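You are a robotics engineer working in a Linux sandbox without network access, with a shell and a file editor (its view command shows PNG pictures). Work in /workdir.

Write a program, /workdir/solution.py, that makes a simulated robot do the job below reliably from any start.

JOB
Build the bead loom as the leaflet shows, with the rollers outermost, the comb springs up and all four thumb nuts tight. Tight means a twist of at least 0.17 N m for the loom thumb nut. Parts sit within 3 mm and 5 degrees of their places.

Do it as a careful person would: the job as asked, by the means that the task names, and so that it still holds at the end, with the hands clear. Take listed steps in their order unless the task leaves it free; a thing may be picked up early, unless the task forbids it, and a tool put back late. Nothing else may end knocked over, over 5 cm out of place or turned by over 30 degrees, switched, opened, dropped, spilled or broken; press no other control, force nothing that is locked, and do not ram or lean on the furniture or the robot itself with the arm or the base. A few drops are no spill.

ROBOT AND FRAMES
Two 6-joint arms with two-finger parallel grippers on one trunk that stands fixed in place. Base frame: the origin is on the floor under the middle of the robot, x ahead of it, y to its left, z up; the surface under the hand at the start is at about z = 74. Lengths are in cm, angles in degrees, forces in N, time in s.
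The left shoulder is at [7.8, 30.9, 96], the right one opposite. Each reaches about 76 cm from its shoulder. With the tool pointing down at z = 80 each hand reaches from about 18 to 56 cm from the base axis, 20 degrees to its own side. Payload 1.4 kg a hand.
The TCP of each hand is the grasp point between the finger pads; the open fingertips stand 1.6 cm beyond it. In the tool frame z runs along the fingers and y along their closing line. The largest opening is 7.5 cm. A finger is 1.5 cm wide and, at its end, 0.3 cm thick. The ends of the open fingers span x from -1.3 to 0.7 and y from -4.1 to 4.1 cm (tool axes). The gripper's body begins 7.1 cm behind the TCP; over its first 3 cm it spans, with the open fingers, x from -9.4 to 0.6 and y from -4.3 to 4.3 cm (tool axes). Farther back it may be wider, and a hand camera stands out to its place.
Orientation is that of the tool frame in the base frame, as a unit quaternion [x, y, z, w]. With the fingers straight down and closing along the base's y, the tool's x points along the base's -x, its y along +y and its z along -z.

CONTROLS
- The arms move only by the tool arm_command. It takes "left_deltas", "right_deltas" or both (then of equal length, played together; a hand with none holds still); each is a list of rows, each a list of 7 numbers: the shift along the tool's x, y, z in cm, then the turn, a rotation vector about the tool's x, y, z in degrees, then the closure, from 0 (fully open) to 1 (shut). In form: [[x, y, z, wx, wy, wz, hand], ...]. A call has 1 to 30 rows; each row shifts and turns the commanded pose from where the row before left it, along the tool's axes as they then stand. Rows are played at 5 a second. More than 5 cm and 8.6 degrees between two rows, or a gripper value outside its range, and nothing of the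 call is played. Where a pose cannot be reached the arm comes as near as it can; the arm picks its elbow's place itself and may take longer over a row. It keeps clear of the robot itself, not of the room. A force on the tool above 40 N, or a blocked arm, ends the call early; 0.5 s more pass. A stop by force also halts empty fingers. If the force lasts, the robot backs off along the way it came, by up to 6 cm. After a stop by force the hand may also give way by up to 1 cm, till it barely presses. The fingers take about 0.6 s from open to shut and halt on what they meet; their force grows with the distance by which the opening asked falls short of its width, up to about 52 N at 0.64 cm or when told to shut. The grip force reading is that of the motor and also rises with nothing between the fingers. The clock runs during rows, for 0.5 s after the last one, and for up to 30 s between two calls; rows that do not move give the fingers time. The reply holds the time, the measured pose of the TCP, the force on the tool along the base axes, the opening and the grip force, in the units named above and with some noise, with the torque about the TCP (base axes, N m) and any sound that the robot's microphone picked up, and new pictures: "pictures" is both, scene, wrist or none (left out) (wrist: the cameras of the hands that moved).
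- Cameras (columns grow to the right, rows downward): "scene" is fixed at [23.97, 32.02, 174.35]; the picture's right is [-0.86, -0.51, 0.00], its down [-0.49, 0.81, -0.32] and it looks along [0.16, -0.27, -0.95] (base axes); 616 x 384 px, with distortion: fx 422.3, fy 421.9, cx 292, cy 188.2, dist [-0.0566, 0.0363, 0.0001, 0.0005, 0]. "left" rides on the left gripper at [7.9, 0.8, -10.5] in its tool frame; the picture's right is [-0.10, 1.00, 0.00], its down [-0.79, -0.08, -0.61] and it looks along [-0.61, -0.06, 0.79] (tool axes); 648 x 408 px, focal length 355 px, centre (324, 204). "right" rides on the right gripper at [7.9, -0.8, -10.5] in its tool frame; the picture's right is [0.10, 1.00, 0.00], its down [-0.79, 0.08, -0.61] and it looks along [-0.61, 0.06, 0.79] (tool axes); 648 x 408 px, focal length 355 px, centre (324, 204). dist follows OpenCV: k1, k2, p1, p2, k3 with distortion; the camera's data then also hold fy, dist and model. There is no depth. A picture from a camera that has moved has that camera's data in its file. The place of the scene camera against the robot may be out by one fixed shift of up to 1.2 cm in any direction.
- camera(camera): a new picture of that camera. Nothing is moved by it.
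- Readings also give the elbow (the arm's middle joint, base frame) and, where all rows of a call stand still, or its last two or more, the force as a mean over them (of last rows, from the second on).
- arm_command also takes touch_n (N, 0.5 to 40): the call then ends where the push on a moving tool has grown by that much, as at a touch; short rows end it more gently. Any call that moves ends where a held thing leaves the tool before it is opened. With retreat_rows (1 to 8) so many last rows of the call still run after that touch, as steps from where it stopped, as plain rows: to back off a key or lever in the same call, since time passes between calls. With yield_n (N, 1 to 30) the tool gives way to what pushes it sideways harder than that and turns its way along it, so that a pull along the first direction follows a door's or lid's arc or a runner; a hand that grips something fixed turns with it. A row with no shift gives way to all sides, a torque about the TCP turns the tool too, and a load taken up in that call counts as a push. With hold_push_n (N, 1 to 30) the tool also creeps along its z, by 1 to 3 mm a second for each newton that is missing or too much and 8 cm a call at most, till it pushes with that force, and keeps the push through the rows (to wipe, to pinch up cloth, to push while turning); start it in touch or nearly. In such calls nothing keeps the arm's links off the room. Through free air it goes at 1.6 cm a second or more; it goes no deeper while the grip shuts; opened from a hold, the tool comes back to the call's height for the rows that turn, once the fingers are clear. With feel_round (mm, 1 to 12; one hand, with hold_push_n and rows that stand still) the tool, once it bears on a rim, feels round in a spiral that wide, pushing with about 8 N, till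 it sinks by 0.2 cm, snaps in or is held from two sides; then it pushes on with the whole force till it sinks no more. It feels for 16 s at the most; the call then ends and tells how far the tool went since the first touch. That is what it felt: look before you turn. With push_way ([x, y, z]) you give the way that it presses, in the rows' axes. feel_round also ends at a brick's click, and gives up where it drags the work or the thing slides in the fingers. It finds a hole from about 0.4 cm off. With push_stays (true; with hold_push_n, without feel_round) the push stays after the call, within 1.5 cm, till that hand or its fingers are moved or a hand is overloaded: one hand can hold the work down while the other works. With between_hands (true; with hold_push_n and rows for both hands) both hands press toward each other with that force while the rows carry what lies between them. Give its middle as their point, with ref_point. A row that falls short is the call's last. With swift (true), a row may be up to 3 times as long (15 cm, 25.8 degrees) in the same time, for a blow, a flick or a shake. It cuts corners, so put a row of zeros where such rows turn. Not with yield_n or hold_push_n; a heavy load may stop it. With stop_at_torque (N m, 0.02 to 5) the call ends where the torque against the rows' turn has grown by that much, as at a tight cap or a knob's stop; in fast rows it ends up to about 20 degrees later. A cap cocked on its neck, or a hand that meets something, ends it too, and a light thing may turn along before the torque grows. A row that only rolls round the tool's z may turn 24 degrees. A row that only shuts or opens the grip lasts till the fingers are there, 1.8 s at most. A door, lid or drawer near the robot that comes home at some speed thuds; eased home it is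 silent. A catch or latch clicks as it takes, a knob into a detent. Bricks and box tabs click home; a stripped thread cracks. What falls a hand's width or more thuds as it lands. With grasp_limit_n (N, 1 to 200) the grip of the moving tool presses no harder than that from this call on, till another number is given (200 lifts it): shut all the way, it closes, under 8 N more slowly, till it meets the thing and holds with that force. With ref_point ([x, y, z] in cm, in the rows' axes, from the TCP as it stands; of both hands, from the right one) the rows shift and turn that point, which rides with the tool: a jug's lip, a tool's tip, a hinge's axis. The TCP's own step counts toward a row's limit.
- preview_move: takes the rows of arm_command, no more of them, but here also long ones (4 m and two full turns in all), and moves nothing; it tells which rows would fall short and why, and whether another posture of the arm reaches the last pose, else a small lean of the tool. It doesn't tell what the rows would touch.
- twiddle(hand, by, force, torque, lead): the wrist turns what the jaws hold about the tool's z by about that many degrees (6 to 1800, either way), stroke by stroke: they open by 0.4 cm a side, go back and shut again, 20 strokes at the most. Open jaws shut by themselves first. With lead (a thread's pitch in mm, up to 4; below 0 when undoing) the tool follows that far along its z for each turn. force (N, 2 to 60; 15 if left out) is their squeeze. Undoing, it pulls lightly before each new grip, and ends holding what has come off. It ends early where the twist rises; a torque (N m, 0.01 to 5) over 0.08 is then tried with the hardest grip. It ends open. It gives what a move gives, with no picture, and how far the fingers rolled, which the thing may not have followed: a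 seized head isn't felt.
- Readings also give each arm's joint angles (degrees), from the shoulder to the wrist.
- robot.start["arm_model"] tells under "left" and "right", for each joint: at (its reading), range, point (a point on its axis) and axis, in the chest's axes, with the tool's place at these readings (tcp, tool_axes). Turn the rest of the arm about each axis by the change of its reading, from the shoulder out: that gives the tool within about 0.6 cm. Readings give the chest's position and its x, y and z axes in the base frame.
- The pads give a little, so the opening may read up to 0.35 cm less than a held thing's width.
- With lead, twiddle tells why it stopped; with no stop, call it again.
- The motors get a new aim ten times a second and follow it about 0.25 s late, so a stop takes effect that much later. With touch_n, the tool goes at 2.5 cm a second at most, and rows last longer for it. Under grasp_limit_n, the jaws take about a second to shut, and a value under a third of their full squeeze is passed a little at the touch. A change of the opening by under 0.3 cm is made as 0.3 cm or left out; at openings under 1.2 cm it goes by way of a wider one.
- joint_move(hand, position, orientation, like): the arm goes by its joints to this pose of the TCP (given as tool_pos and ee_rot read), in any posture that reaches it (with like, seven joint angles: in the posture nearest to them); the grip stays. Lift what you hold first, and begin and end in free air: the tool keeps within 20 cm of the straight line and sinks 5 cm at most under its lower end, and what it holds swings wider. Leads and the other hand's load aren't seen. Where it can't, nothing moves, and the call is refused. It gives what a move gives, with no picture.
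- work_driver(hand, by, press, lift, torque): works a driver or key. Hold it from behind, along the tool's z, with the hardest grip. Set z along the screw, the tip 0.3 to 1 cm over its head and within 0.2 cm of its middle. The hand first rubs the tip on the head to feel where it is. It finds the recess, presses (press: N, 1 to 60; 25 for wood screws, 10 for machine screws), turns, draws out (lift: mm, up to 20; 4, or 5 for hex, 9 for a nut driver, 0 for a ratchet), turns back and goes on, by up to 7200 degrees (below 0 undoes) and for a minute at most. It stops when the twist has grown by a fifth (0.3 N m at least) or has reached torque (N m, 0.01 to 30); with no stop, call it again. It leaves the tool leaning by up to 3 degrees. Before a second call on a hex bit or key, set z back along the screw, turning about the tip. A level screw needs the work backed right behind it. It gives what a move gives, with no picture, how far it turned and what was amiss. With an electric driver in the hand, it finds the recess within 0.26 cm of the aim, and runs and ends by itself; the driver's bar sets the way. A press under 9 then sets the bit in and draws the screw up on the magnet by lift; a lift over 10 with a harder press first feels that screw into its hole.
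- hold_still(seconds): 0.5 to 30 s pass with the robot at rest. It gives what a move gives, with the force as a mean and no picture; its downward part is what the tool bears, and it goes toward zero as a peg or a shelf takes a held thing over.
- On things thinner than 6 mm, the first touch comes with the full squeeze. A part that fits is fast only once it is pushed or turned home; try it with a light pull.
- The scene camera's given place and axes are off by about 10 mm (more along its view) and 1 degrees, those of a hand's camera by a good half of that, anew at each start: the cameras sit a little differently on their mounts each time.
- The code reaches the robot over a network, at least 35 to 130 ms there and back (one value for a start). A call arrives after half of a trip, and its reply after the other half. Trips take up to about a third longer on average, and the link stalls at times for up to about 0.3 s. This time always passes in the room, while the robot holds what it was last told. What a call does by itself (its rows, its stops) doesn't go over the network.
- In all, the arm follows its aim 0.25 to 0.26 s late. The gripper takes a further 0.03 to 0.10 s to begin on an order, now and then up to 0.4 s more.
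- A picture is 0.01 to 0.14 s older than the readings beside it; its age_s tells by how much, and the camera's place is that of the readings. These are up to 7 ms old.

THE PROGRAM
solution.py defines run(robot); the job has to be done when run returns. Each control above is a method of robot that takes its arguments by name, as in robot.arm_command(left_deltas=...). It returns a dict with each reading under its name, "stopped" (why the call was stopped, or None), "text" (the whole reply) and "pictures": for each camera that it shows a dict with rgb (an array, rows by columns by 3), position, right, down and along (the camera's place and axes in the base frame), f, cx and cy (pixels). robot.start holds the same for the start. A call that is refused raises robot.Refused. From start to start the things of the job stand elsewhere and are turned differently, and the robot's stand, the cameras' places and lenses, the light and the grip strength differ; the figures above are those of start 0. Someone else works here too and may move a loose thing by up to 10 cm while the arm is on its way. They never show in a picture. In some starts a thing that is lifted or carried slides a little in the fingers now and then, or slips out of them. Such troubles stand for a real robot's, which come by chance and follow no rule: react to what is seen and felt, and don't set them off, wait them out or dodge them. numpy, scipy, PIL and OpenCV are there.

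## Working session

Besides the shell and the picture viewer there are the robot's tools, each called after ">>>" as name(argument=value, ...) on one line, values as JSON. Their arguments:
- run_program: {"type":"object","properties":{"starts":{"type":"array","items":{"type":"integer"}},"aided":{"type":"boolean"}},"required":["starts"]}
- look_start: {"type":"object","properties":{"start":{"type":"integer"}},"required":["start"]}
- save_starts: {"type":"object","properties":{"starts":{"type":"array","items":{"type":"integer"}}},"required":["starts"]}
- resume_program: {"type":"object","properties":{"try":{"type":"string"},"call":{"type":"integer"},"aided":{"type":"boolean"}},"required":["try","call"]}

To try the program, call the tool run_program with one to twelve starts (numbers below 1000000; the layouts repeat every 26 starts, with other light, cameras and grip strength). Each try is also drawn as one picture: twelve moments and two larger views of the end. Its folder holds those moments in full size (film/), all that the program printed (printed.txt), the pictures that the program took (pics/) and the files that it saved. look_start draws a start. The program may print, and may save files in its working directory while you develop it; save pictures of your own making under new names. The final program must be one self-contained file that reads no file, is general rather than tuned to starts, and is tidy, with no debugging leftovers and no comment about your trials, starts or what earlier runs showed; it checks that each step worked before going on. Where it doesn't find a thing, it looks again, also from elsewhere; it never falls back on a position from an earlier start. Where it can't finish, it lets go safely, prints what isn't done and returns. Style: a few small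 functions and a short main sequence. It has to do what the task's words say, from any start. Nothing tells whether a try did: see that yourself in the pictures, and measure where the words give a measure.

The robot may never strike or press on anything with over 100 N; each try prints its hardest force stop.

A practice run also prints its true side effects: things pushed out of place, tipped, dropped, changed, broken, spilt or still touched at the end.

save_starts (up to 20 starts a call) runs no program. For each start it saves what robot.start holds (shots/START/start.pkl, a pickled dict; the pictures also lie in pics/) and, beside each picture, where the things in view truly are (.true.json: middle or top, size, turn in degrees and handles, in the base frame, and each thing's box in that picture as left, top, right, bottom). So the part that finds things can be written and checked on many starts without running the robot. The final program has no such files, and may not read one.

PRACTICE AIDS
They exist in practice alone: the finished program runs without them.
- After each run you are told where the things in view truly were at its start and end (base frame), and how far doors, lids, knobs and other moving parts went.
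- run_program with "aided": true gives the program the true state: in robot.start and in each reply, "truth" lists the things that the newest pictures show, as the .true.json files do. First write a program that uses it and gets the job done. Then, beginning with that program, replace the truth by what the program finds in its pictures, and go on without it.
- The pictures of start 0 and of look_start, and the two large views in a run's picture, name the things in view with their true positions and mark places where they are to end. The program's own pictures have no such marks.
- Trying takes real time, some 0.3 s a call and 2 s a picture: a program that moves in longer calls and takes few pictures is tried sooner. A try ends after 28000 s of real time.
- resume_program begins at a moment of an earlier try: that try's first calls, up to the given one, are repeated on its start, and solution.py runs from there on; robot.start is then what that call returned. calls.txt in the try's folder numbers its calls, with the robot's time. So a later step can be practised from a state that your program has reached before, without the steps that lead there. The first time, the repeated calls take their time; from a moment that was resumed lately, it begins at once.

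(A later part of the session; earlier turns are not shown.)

```bash
cd /workdir; wc -l src/*.py dev/*.py; cat src/a_geometry.py src/b_parts.py
```

```text
   161 src/a_geometry.py
   113 src/b_parts.py
   197 src/c_vision.py
    83 src/d_hand.py
   298 src/e_arm.py
   187 src/f_plan.py
   272 src/g_bench.py
   203 src/h_skills.py
    38 dev/arm1.py
    17 dev/build.py
    46 dev/cal1.py
    10 dev/cal2.py
    11 dev/cal3.py
    31 dev/cal4.py
    49 dev/cal5.py
    10 dev/cmp1.py
    47 dev/dry.py
    15 dev/fing1.py
    30 dev/fing2.py
    25 dev/geo1.py
    16 dev/geo2.py
    15 dev/grid.py
    86 dev/hooks.py
    26 dev/kin.py
    17 dev/lagplot.py
    19 dev/lay.py
    29 dev/lib.py
    30 dev/lib0.py
    19 dev/low.py
     7 dev/m1.py
    34 dev/m2.py
    16 dev/m3.py
    15 dev/m4.py
    21 dev/m5.py
    10 dev/m6.py
    22 dev/map.py
    22 dev/mock.py
     9 dev/mont.py
     7 dev/pl.py
    18 dev/plot.py
    16 dev/simset.py
    12 dev/stiff.py
     8 dev/sub.py
    20 dev/surv.py
     4 dev/sv.py
    13 dev/tab.py
    21 dev/tau.py
    39 dev/vis0.py
  2414 total
"""Builds the bead loom with two arms, guided by the cameras on the hands.

Lengths are in cm and angles in degrees. A pose is a 4 x 4 matrix, and most
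functions also take stacks of poses.
"""
import contextlib
import functools
import itertools
from dataclasses import dataclass

import cv2
import numpy as np
from numpy.linalg import inv, norm
from scipy.optimize import least_squares
from scipy.spatial import ConvexHull
from scipy.spatial.transform import Rotation

# ---------------------------------------------------------------- poses

X, Y, Z = 0, 1, 2
RANDOM = np.random.default_rng(0)


def twist(step):
    """The pose for a shift and a rotation vector, six numbers in all."""
    step = np.asarray(step, float)
    pose = np.zeros(step.shape[:-1] + (4, 4))
    turns = Rotation.from_rotvec(step[..., 3:].reshape(-1, 3), degrees=True)
    pose[..., :3, :3] = turns.as_matrix().reshape(step.shape[:-1] + (3, 3))
    pose[..., :3, 3] = step[..., :3]
    pose[..., 3, 3] = 1
    return pose


def untwist(pose):
    turns = Rotation.from_matrix(pose[..., :3, :3].reshape(-1, 3, 3)).as_rotvec(degrees=True)
    return np.concatenate([pose[..., :3, 3], turns.reshape(pose.shape[:-2] + (3,))], -1)


def shift(x=0.0, y=0.0, z=0.0):
    x, y, z = np.broadcast_arrays(x, y, z)
    pose = np.tile(np.eye(4), x.shape + (1, 1))
    pose[..., :3, 3] = np.stack([x, y, z], -1)
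    return pose


def turn(axis, degrees):
    angle = np.radians(degrees)
    pose = np.tile(np.eye(4), np.shape(angle) + (1, 1))
    i, j = (axis + 1) % 3, (axis + 2) % 3
    pose[..., i, i] = pose[..., j, j] = np.cos(angle)
    pose[..., j, i], pose[..., i, j] = np.sin(angle), -np.sin(angle)
    return pose


def rotate(pose, vectors):
    return vectors @ np.swapaxes(pose[..., :3, :3], -1, -2)


def carry(pose, points):
    return rotate(pose, points) + pose[..., None, :3, 3]


def spot(pose):
    return pose[..., :3, 3]


def about(frame, motion):
    """A motion given in the axes of a frame, as a motion of the world."""
    return frame @ motion @ inv(frame)


def level(pose, height):
    """The pose set flat at that height."""
    return shift(pose[X, 3], pose[Y, 3], height) @ turn(Z, np.degrees(np.arctan2(pose[Y, X], pose[X, X])))


def angle_between(a, b):
    return np.degrees(np.arccos(np.clip((a * b).sum(-1), -1, 1)))


def unit(vectors):
    return vectors / (norm(vectors, axis=-1, keepdims=True) + 1e-12)


# ---------------------------------------------------------------- shapes

def box(x, y, z):
    """Corners of a box; each extent is a pair of limits or a half width."""
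    return np.array(list(itertools.product(*[e if np.ndim(e) else (-e, e) for e in (x, y, z)])), float)


def circle(radius, z, count=32):
    angle = np.arange(count) * 2 * np.pi / count
    return np.c_[radius * np.cos(angle), radius * np.sin(angle), np.full(count, z)]


def rod(radius, low, high, count=32):
    return np.vstack([circle(radius, low, count), circle(radius, high, count)])


def slab(outline, half):
    """An outline in x and z, drawn out to both sides along y."""
    return np.array([(x, y, z) for x, z in outline for y in (-half, half)], float)


def edge_samples(start, end, normal_a, normal_b, step):
    """Rows of point, direction and the normals of the two faces along an edge."""
    count = max(1, round(norm(end - start) / step))
    points = start + (np.arange(count)[:, None] + 0.5) / count * (end - start)
    return np.c_[points, np.tile(np.r_[unit(end - start), normal_a, normal_b], (count, 1))]


class Shape:
    """A rigid body of convex pieces. Trim has another colour; rims are outlines of holes that face up."""

    def __init__(self, pieces, trim=(), rims=(), step=0.25):
        self.pieces, self.rims, self.trim = [*pieces, *trim], rims, [Shape([piece], step=5) for piece in trim]
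        hulls = [ConvexHull(piece) for piece in self.pieces]
        planes = [np.unique(hull.equations.round(5) + 0.0, axis=0) for hull in hulls]
        self.planes = np.vstack(planes)
        self.firsts = np.cumsum([0] + [len(p) for p in planes[:-1]])
        self.corners = np.vstack(self.pieces)
        self.centre = (self.corners.min(0) + self.corners.max(0)) / 2
        self.radius = norm(self.corners - self.centre, axis=1).max()
        edges = [self._open_edges(i, hull, step) for i, hull in enumerate(hulls)]
        self.coloured = np.repeat(np.arange(len(edges)) < len(pieces), [len(e) for e in edges])
        up = np.array([0.0, 0.0, 1.0])
        edges += [edge_samples(a, b, up, up, step) for rim in rims for a, b in zip(rim, np.roll(rim, -1, 0))]
        self.edges = np.vstack(edges)
        self.on_rim = np.arange(len(self.edges)) >= len(self.coloured)
        self.coloured = np.r_[self.coloured, np.zeros(self.on_rim.sum(), bool)]
        low, high = np.vstack(pieces).min(0), np.vstack(pieces).max(0)
        cloud = RANDOM.uniform(low, high, (600, 3))
        self.core = cloud[self.distances(cloud)[:, :len(pieces)].min(1) < -0.05][:120]

    def _open_edges(self, index, hull, step):
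        rows = []
        for a, neighbours in enumerate(hull.neighbors):
            for b in neighbours[neighbours > a]:
                if hull.equations[a, :3] @ hull.equations[b, :3] < 0.9999:
                    ends = hull.points[np.intersect1d(hull.simplices[a], hull.simplices[b])]
                    rows.append(edge_samples(*ends, hull.equations[a, :3], hull.equations[b, :3], step))
        rows = np.vstack(rows)
        others = np.delete(self.distances(rows[:, :3]), index, 1)
        return rows[(others > 0.005).all(1)]

    def distances(self, points):
        """Signed distance, never overstated, from each point to each piece."""
        return np.maximum.reduceat(points @ self.planes[:, :3].T + self.planes[:, 3], self.firsts, -1)

    def hides(self, points, eye, margin):
        """Which points lie behind the body, grown by the margin, as seen from the eye."""
        here = points @ self.planes[:, :3].T + self.planes[:, 3] - margin
        slope = self.planes[:, :3] @ eye + self.planes[:, 3] - margin - here
        cross = -here / np.where(abs(slope) < 1e-9, 1e-9, slope)
        enters = np.maximum.reduceat(np.where(slope <= -1e-9, cross, 0), self.firsts, 1)
        leaves = np.minimum.reduceat(np.where(slope > -1e-9, cross, 1), self.firsts, 1)
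        return (np.maximum(enters, 0) < np.minimum(leaves, 1)).any(1)


# ---------------------------------------------------------------- the kit

TABLE = 74.0
BASE_TOP = 2.2
CHEEK_TOP = 4.95
MORTISES = [(x, y) for x in (4.5, -4.5) for y in (-12.5, 12.5)]

BASE = Shape([box(6.4, 17, (0, BASE_TOP))], step=0.5, rims=[
    np.array([(x + a * 0.705, y + b * 2.01, BASE_TOP) for a, b in ((1, 1), (-1, 1), (-1, -1), (1, -1))])
    for x, y in MORTISES])
CHEEK = Shape([
    box(2.0, 0.7, (-1.45, 0)), box(3.4, 0.7, (0, 2.35)), box((-3.4, 1.35), 0.7, (2.35, 3.95)),
    slab([(-3.4, 3.95), (-2.65, 3.95), (-2.65, 4.8), (-2.8, CHEEK_TOP), (-3.4, CHEEK_TOP)], 0.7),
    slab([(-1.35, 3.95), (1.35, 3.95), (1.35, 4.8), (1.2, CHEEK_TOP), (-1.2, CHEEK_TOP), (-1.35, 4.8)], 0.7),
    slab([(3.4, 2.35), (2.65, 2.35), (2.65, 4.8), (2.8, CHEEK_TOP), (3.4, CHEEK_TOP)], 0.7),
], trim=[np.vstack([rod(0.3, CHEEK_TOP, 6.3, 16), circle(0.15, 6.5, 16)])])
ROLLER = Shape([rod(1.2, -3.65, 3.65), rod(0.6, -5.3, 5.3)])
COMB = Shape([box(5.2, 0.6, (0, 1.0)), box(3.6, 0.6, (-0.6, 0))], trim=[carry(shift(z=1.3) @ turn(Y, 90), rod(0.4, -3, 3, 16))])
CAP = Shape([box(3.4, 1.15, (0, 0.8)), box(1.1, (0.8, 1.15), (-0.6, 0)), box(1.1, (-1.15, -0.8), (-0.6, 0))],
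            rims=[circle(0.36, 0.8, 12)])
NUT = Shape([rod(1.2, -0.7, 0.7)], rims=[circle(0.32, 0.7, 12)])
RACK = Shape([box(4.2, 11.0, (0, 1.85))], step=0.5)
TRAY = Shape([box(5.2, 10.3, (0, 0.4)), box((3.8, 5.2), 10.3, (0.4, 1.9)), box((-5.2, -3.8), 10.3, (0.4, 1.9))], step=0.5)
RACK_SLOTS = shift(0, np.array([-8.25, -2.75, 2.75, 8.25]), 2.0)
FULL_RACK = Shape(RACK.pieces + [carry(slot, box(3.4, 0.7, (-0.15, CHEEK_TOP - 1))) for slot in RACK_SLOTS], step=0.5)
ROOM = Shape([slab([(21.3, 0), (40, 0), (40, 28), (30, 28)], 21.5)] + [
    carry(turn(Z, side * 45), box((43.6, 60), 60, (0, 80))) for side in (-1, 1)], step=20)


@dataclass
class Grip:
    """Where the pads take a part (y of the frame is their closing line), and how far the tips may reach past."""
    frame: np.ndarray
    width: float
    reaches: tuple
    cost: float = 0.0


@dataclass(eq=False)
class Kind:
    """A sort of part. `alike` are the turns that leave it as it is, `rests` the ways it lies on a top."""
    name: str
    shape: Shape
    colour: str
    alike: np.ndarray
    rests: list
    grips: list
    seats: list
    entries: tuple          # the heights above its seat at which it has to find its way into the loom,
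    drop: float             # the height from which it may be let go,
    within: float = 0.06    # how well it has to be aimed,
    push: float = 6.0       # and the force that brings it home

    def __post_init__(self):
        self.rests = [shift(z=-carry(rest, self.shape.corners)[:, Z].min()) @ rest for rest in self.rests]
        options = [(grip.frame @ turn(Y, angle) @ shift(z=reach - 1.6), grip.width, grip.cost + 0.25 * rank)
                   for grip in self.grips for rank, reach in enumerate(grip.reaches) for angle in np.arange(0, 360, 7.5)]
        self.holds, self.widths, self.costs = map(np.array, zip(*options))

    def nearest_alike(self, pose, wanted):
        """Of all the poses that leave a part as it lies, the one most like the pose wanted."""
        steps = untwist(inv(pose @ self.alike) @ wanted)
        best = norm(steps[:, 3:], axis=1).argmin()
        return pose @ self.alike[best] @ turn(Z, steps[best, 5] * (self.alike is ALL_ROUND))


def on_cheek(x, y):
    """The pose on the base of the cheek in that mortise, its deep slot outermost."""
    return shift(x, y, BASE_TOP) @ turn(Z, np.sign(y) * 90)


LEVEL, HALF_TURN, ACROSS = np.eye(4), turn(Z, [0, 180]), turn(Z, 90)
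ON_SIDE, ON_BACK = turn(X, 90), turn(X, 180)
ALL_ROUND = np.concatenate([turn(Z, np.arange(0, 360, 10)) @ flip for flip in (LEVEL, ON_BACK)])
CHEEKS = Kind("cheek", CHEEK, "wood", LEVEL[None], [LEVEL, ON_SIDE, turn(X, -90)],
              [Grip(shift(z=3.6) @ way, 1.4, (1.2,)) for way in HALF_TURN]
              + [Grip(shift(z=3.4) @ ACROSS @ way, 6.8, (0.9, 0.4), 0.5) for way in HALF_TURN],
              [on_cheek(x, y) for x, y in MORTISES], (1.45,), 0.2, 0.04, 18.0)
ROLLERS = Kind("roller", ROLLER, "blue", ALL_ROUND, [turn(Y, 90)],
               [Grip(LEVEL, 2.4, (0.7, 0.45)), Grip(shift(z=2.3), 2.4, (0.55,), 0.8)],
               [shift(0, y, BASE_TOP + 2.95) @ turn(Y, 90) for y in (-14.5, 14.5)], (2.95,), 0.5)
COMBS = Kind("comb bar", COMB, "red", HALF_TURN, [LEVEL, ON_SIDE],
             [Grip(shift(z=0.4), 1.2, (0.55, 0.3))] + [Grip(shift(x, 0, 0.4), 1.2, (0.4,), 0.3 * abs(x)) for x in (-4.2, -1.8, 1.8, 4.2)],
             [shift(0, y, BASE_TOP + 3.95) for y in (-10.5, 10.5)], (1.6, 1.0), 0.4)
CAPS = Kind("cap", CAP, "black", HALF_TURN, [LEVEL, ON_BACK, ON_SIDE],
            [Grip(shift(z=0.3), 2.3, (0.55, 0.3)), Grip(shift(z=0.45) @ ACROSS, 6.8, (0.3, 0.0, -0.2), 1.5)],
            [on_cheek(x, y) @ shift(z=CHEEK_TOP) for x, y in MORTISES], (1.55,), 0.45)
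NUTS = Kind("thumb nut", NUT, "yellow", ALL_ROUND, [LEVEL, ON_SIDE], [Grip(LEVEL, 2.4, (0.4, 0.2, 0.0))],
            [shift(x, y, BASE_TOP + CHEEK_TOP + 1.5) for x, y in MORTISES], (0.75,), 0.55)
KINDS = [CHEEKS, ROLLERS, COMBS, CAPS, NUTS]


@functools.cache
def loom_shape(seats):
    """The base with cheeks in those seats, as one body."""
    cheeks = [[carry(CHEEKS.seats[seat], piece) for piece in CHEEK.pieces] for seat in seats]
    return Shape(BASE.pieces + [piece for cheek in cheeks for piece in cheek[:-1]], [cheek[-1] for cheek in cheeks],
                 [rim for seat, rim in enumerate(BASE.rims) if seat not in seats], 0.35)


@dataclass(eq=False)
class Part:
    kind: Kind
    pose: np.ndarray
    seat: int = None
    held: np.ndarray = None     # its pose in the tool's frame while a hand has it,
    width: float = None         # and the gap of the fingers on it

    @property
    def body(self):
        return self.kind.shape, self.pose
```

```bash
cd /workdir; cat src/e_arm.py
```

```text
# ---------------------------------------------------------------- the arms

DOWN = turn(Y, 180)
WRIST = shift(4.4, 0, 16.63)
LINKS = np.array([26.4, 25.224, 7.4])
ELBOW_BEND = 13.76
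LOWEST = np.array([-140, -60, 24, -86, -86, -116.0])
HIGHEST = np.array([140, 110, 165, 86, 86, 116.0])
STIFFNESS = np.array([80, 80, 80, 10, 10, 10.0])            # N m for each radian that a joint trails its command
FRICTION = np.array([0.42, 1.6, 0.95, 1.2, 1.15, 0.92])     # how far a moving joint trails its command
DROOP = np.array([0.05, 0.25, 0.05, 0.05, 0, -0.05])        # how far a free joint rests beyond its command
PLAY = np.array([0.14, 0.06, 0.03, 0.08, 0.11, 0.09])       # how far a link trails its motor ...
PLAY_LAG = np.array([0.12, 1.6, 0.95, 0.35, 0.35, 0.3])     # ... once the motor trails its command by this much
PRELOAD = np.array([0.36, 0, 0, -0.55, 0.6, 0.45])          # too little to move a joint, enough to take up its play
KICK = np.array([1.3, 3.05, 1.8, 1.9, 1.65, 1.25])          # the least pulse that moves a joint,
KICK_GAIN = np.array([0.55, 0.5, 0.6, 0.42, 0.38, 0.42])    # its step for each degree more,
KICK_SCATTER = np.array([0.15, 0.15, 0.25, 0.12, 0.08, 0.08])   # and how much such steps vary
JOINT_SETS = np.array(list(itertools.product((0, 1), repeat=6)))[1:]
NUDGES = np.vstack([np.zeros(6), np.eye(6) * 0.01])
FOLDED = np.array([25, -2, 96, 76, 0, 0.0])
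SAFE_HEIGHT = TABLE + 11
DOUBT = np.array([1.5] * 3 + [2.5] * 3 + [1.2] * 3 + [0.6] * 2 + [0.12] * 3 + [0.6] * 3)


class Trouble(Exception):
    """A step did not work out and has to be planned anew."""


def pointing(yaw, pitch=0.0, roll=0.0):
    """The tool's orientation, its fingers leaning forward by the pitch."""
    return turn(Z, yaw) @ turn(Y, -np.asarray(pitch)) @ turn(X, roll) @ DOWN


def link_angles(q):
    return np.radians(np.cumsum(q[..., 1:4], -1) - [0, ELBOW_BEND, 0])


def wrist_turn(q):
    return turn(Y, q[..., 1:4].sum(-1) - 180) @ turn(X, q[..., 4]) @ turn(Z, q[..., 5]) @ DOWN


def forward(q):
    """The tool's pose relative to the shoulder for joint angles."""
    links = link_angles(q)
    return turn(Z, q[..., 0]) @ shift(2 + np.sin(links) @ LINKS, 0, np.cos(links) @ LINKS) @ wrist_turn(q) @ WRIST


def inverse(pose):
    """Joint angles for a pose relative to the shoulder; NaN where it is out of reach."""
    x, y, z = np.moveaxis(spot(pose @ inv(WRIST)), -1, 0)
    swing = np.degrees(np.arctan2(y, x))
    m = turn(Z, -swing) @ pose @ DOWN
    lean = np.arctan2(m[..., 0, 2], m[..., 2, 2]) + np.pi
    out, up = np.hypot(x, y) - 2 - LINKS[2] * np.sin(lean), z - LINKS[2] * np.cos(lean)
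    cosine = (out ** 2 + up ** 2 - LINKS[0] ** 2 - LINKS[1] ** 2) / (2 * LINKS[0] * LINKS[1])
    elbow = np.arccos(np.where(abs(cosine) <= 1, cosine, np.nan))
    shoulder = np.arctan2(out, up) - np.arctan2(LINKS[1] * np.sin(elbow), LINKS[0] + LINKS[1] * np.cos(elbow))
    rest = [shoulder, elbow, lean - shoulder - elbow, -np.arcsin(np.clip(m[..., 1, 2], -1, 1)), np.arctan2(m[..., 1, 0], m[..., 1, 1])]
    return np.stack([swing, *np.degrees(rest)], -1) + [0, 0, ELBOW_BEND, -ELBOW_BEND, 0, 0]


def sag(q):
    """How far the arm's own weight bends its joints beyond their readings."""
    upper, fore, last = np.moveaxis(np.sin(link_angles(q)), -1, 0)
    hand = wrist_turn(q)[..., :3, :3] @ [-0.22, 0, 1]
    outer, none = last + hand[..., 0], 0 * last
    return np.stack([none, 0.41 * (upper + 0.7 * fore + 0.2 * outer), -0.12 * (fore + 0.3 * outer),
                     0.44 * outer, -0.24 * hand[..., 1], none], -1)


def joint_room(q):
    """Distance to the nearest joint limit, of which a straight elbow is the worst; negative beyond it or out of reach."""
    return np.nan_to_num(np.minimum((q - LOWEST) / [1, 1, 2.5, 1, 1, 1], HIGHEST - q).min(-1), nan=-99)


def eased(start, end, count):
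    share = np.arange(1, count + 1) / count
    return start + (0.5 * share + 0.5 * share ** 2 * (3 - 2 * share))[:, None] * (end - start)


class Arm:
    """One arm. Poses are true ones: the readings corrected by what the camera has shown."""

    def __init__(self, robot, name):
        self.robot, self.name, self.side = robot, name, 1 if name == "left" else -1
        self.shoulder = shift(6, 30 * self.side, 96)
        self.errors = np.zeros(len(DOUBT))
        self.mount = shift(7.94, 0.77 * self.side, -10.48) @ turn(Z, 5.6 * self.side) @ turn(Y, -37.7) @ turn(Z, 90)
        self.mat = np.log([94.0, 114.0, 92.0])
        self.closure, self.load, self.kicks = 0.0, None, np.array([KICK, KICK])
        self.read(robot.start)
        self.command = self.motors.copy()

    def read(self, reply):
        """Takes in a reply; the rounded joint readings are sharpened by the tool's pose."""
        a = reply[self.name + "_joint angles"]
        q = np.array([-self.side * a[0], a[1], a[3], a[4], self.side * (a[5] - 90), self.side * a[6]])
        pose = shift(*reply[self.name + "_tool_pos"])
        pose[:3, :3] = Rotation.from_quat(reply[self.name + "_ee_rot"]).as_matrix()
        misses = untwist(inv(pose) @ self.shoulder @ forward(q + NUDGES)) / np.repeat([0.008, 0.035], 3)
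        slopes = np.vstack([(misses[1:] - misses[0]).T / 0.01, np.eye(6) / 0.03])
        self.motors = q - np.linalg.lstsq(slopes, np.r_[misses[0], np.zeros(6)], rcond=None)[0]
        self.gap, self.reply = reply[self.name + "_finger_gap"], reply

    @property
    def angles(self):
        return self.motors - PLAY * np.clip((self.command - self.motors + DROOP) / PLAY_LAG, -1, 1)

    @property
    def tool(self):
        return self.pose_at(self.angles)

    def pose_at(self, angles, errors=None):
        e = self.errors if errors is None else errors
        return self.shoulder @ twist(np.r_[e[6:11], 0]) @ forward(angles + sag(angles) + e[:6]) @ twist(e[11:])

    def angles_for(self, pose):
        e = self.errors
        q = inverse(inv(self.shoulder @ twist(np.r_[e[6:11], 0])) @ pose @ inv(twist(e[11:]))) - e[:6]
        return q - sag(q)

    def resync(self):
        """In free air: sets the commanded pose outright, so that it is known again."""
        q = np.clip(self.motors - DROOP, LOWEST, HIGHEST)
        pose = self.shoulder @ forward(q)
        try:
            self.read(self.robot.joint_move(hand=self.name, position=spot(pose).tolist(),
                                            orientation=Rotation.from_matrix(pose[:3, :3]).as_quat().tolist()))
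            self.command = q
        except self.robot.Refused:
            self.command = self.motors - DROOP

    def play(self, commands, closures=None, **options):
        """Runs through commanded joint angles, one to a row. Returns why the robot stopped, if it did."""
        closures = np.broadcast_to(self.closure if closures is None else closures, len(commands))
        rows, ends = [], [self.command]
        for command, closure in zip(np.clip(commands, LOWEST - 2, HIGHEST + 2), closures):
            for parts in itertools.count(1):
                path = np.linspace(ends[-1], command, parts + 1)
                steps = untwist(inv(forward(path[:-1])) @ forward(path[1:]))
                if norm(steps[:, :3], axis=1).max() < 4.9 and norm(steps[:, 3:], axis=1).max() < 8.5:
                    break
            rows += [[*map(float, step), float(closure)] for step in steps]
            ends += list(path[1:])
        for first in range(0, len(rows), 30):
            batch = rows[first:first + 30]
            self.read(self.robot.arm_command(**{self.name + "_deltas": batch}, **options))
            self.command, self.closure = ends[first + len(batch)], batch[-1][6]
            if self.reply["stopped"]:
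                self.command = self.motors - DROOP
                return self.reply["stopped"]
        return None

    def lead(self, change, share=1.0):
        """How far the command has to be ahead of the joints for them to make such a change."""
        return (share * FRICTION + PLAY) * np.sign(change) * (abs(change) > 0.06) - DROOP

    def follow(self, path, **options):
        """Takes the joints along a path, the command leading by their friction."""
        path = np.vstack([self.angles, path])
        changes = np.diff(path, axis=0)
        changes = np.where(abs(changes.sum(0)) > 0.1, changes * 20, 0)
        commands = path[1:] + self.lead(changes, 0.8)
        return self.play(np.vstack([path[0] + self.lead(changes[0], 0.8), commands, commands[-1], commands[-1]]), **options)

    def glide(self, goal, step=1.0, **options):
        """Moves the tool straight to a pose, by about that many cm a row."""
        way = untwist(inv(self.tool) @ goal)
        count = int(max(norm(way[:3]) / step, norm(way[3:]) / (3 * step))) + 1
        path = self.angles_for(self.tool @ twist(eased(np.zeros(6), way, count)))
        if joint_room(path).min() < -1.5:
            raise Trouble("the way is out of reach")
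        self.check(self.follow(path, **options))

    def misses(self, goal, point, within, above):
        """The tool's errors, in tolerances, as it stands and with each joint nudged.

        Sideways they count from the line along which the shoulder alone would lower the point to its goal.
        """
        poses, goal = self.pose_at(self.angles + NUDGES) @ shift(*point), goal @ shift(*point)
        misses = np.c_[spot(goal) - spot(poses), untwist(goal @ inv(poses))[:, 3:]]
        fall = misses[2, :3] - misses[0, :3]
        misses[:, :2] -= misses[:, 2:3] * fall[:2] / fall[2]
        tolerances = np.r_[within, within, np.array([0.14, 1.1, 1.1, 0.7]) * (0.8 + 5 * within)]
        return (misses + [0, 0, above, 0, 0, 0]) / tolerances

    def settle(self, goal, point=(0, 0, 0), within=0.05, above=0.0, tries=12):
        """Pulses the joints till a point of the tool is at its goal, or that far above it. Returns the pulses it took."""
        for count in range(tries):
            misses = self.misses(goal, point, within, above)
            if max(norm(misses[0, :2]), abs(misses[0, 2:]).max()) < 1:
                return count
            slopes = (misses[0] - misses[1:]).T / 0.01 * JOINT_SETS[:, None]
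            effort = np.eye(6) * (0.3 + 0.004 * (slopes ** 2).sum(1, keepdims=True))
            changes = np.linalg.solve(slopes.transpose(0, 2, 1) @ slopes + effort, (misses[0] @ slopes)[..., None])
            left = misses[0] - (slopes @ changes)[..., 0]
            costs = (left ** 2).sum(1) + (changes * (effort @ changes)).sum((1, 2)) + 0.15 * ((slopes * KICK_SCATTER) ** 2).sum((1, 2))
            change = changes[costs.argmin(), :, 0]
            self.pulse(change / max(1, abs(change).max() / 1.1))
        return tries

    def pulse(self, change):
        """Makes a small change of the joints against their friction, and learns how hard each has to be kicked."""
        start, way = self.angles, np.sign(change) * (abs(change) > 0.02)
        sides = (way > 0).astype(int), np.arange(6)
        kick = np.where(way != 0, way * self.kicks[sides] + change / KICK_GAIN, PRELOAD)
        self.check(self.play(start - DROOP + [kick, PRELOAD + 0.7 * change]))
        short = way * (change - (self.angles - start)) / KICK_GAIN
        self.kicks[sides] = np.clip(self.kicks[sides] + np.clip(0.6 * short, -0.3, 0.3), 0.65 * KICK, 1.5 * KICK)

    def sink(self, depth):
        """Lowers the tool by the shoulder alone, while friction holds the other joints."""
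        drop = (self.tool - self.pose_at(self.angles + np.eye(6)[1]))[Z, 3]
        command = self.angles + PRELOAD - DROOP
        self.check(self.play([command + np.eye(6)[1] * (FRICTION[1] + depth / drop * share) for share in (0, 0.5, 1, 1)]))

    def bearing(self, force, point):
        """The lag of the joints that makes a point of the tool press down with that force."""
        heights = spot(self.pose_at(self.angles + NUDGES) @ shift(*point))[:, Z]
        return np.degrees(force * np.degrees(heights[0] - heights[1:]) / STIFFNESS)

    def bear(self, force, point):
        """Presses a point of the tool down where it stands."""
        command = self.angles - DROOP + np.eye(6)[1] * FRICTION[1] + self.bearing(force, point)
        self.check(self.play([(self.command + command) / 2, command, command]))

    def press(self, goal, force, point):
        """Takes a short step down to a pose, and bears on with that force."""
        angles = self.angles_for(goal)
        way = self.angles_for(shift(z=-1) @ goal) - angles
        command = angles + self.lead(way, 0.7) + self.bearing(force, point)
        self.check(self.play([(self.command + command) / 2, command, command]))

    def rest(self, **options):
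        self.play([self.angles + PRELOAD - DROOP] * 2, **options)

    def set_gap(self, gap, **options):
        self.play([self.command] * 2, np.clip(1 - gap / OPEN, 0, 1), **options)

    def points(self):
        """The hand and its load as points in the tool's frame."""
        load = [] if self.load is None else [carry(self.load.held, self.load.kind.shape.corners)]
        return np.vstack([hand_points(self.gap), *load])

    def way_out(self, angles, points):
        """Joint angles from these on up, till the hand is above everything on the table."""
        tool = self.pose_at(angles)
        rise = max(SAFE_HEIGHT - carry(tool, points)[:, Z].min(), 0)
        path = self.angles_for(shift(z=np.linspace(0, rise, 2 + int(rise / 1.8))[1:]) @ tool)
        return np.vstack([angles, path[np.cumprod(joint_room(path) > 0) > 0]])

    def rise(self):
        self.check(self.follow(self.way_out(self.angles, self.points())[1:]))

    def travel(self, goal, bodies):
        """Goes up, across and down to a pose, drawing the arm in on the way if it has to."""
        points, end = self.points(), self.angles_for(goal)
        if joint_room(end) < -1.5:
            raise Trouble("the pose is out of reach")
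        near = norm(spot(goal) - spot(self.tool)) < 6 and abs(end - self.angles).max() < 25
        if near and clearance(carry(self.pose_at(eased(self.angles, end, 6)), points), bodies).min() > 0.8:
            path = eased(self.angles, end, 4)
        else:
            up, down = self.way_out(self.angles, points), self.way_out(end, points)[::-1]
            middle = (up[-1] + down[0]) / 2
            ways = [self.across([up[-1], middle * (1 - pull) + pull * np.r_[middle[0], FOLDED[1:4], middle[4:]], down[0]], points)
                    for pull in (0, 0.4, 0.8)]
            across = max(ways, key=lambda way: clearance(carry(self.pose_at(way), points), bodies, 2.0).min().round(1))
            path = np.vstack([up[1:], across, down[1:]])
        self.check(self.follow(path))
        if abs(self.command - self.motors).max() > 5:
            raise Trouble("the arm does not follow")

    def across(self, stations, points):
        first, middle, last = stations
        count = 2 + int(max((abs(last - first) / [3.5, 4, 6, 6, 6, 6]).max(), norm(middle - (first + last) / 2) / 3))
        share = eased(np.zeros(1), np.ones(1), count)
        path = first + share * (last - first) + 4 * share * (1 - share) * (middle - (first + last) / 2)
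        path = np.vstack([first, path])
        for _ in range(3):
            poses = self.pose_at(path)
            lack = np.maximum(SAFE_HEIGHT - carry(poses, points)[..., Z].min(1), 0)
            path[:, 1] -= np.degrees(lack / norm(spot(poses) - spot(self.shoulder), axis=1))
        return path

    def check(self, stopped):
        if stopped:
            raise Trouble(stopped)

    def look(self):
        """Lets the joints come to rest and takes a picture."""
        self.rest(pictures="wrist")
        pictures = self.reply.get("pictures") or self.robot.camera(camera=self.name)["pictures"]
        view = View(pictures[self.name], self.tool @ self.mount, hand_bodies(self.tool, self.gap), self.mat)
        self.mat = view.mat
        return view
```

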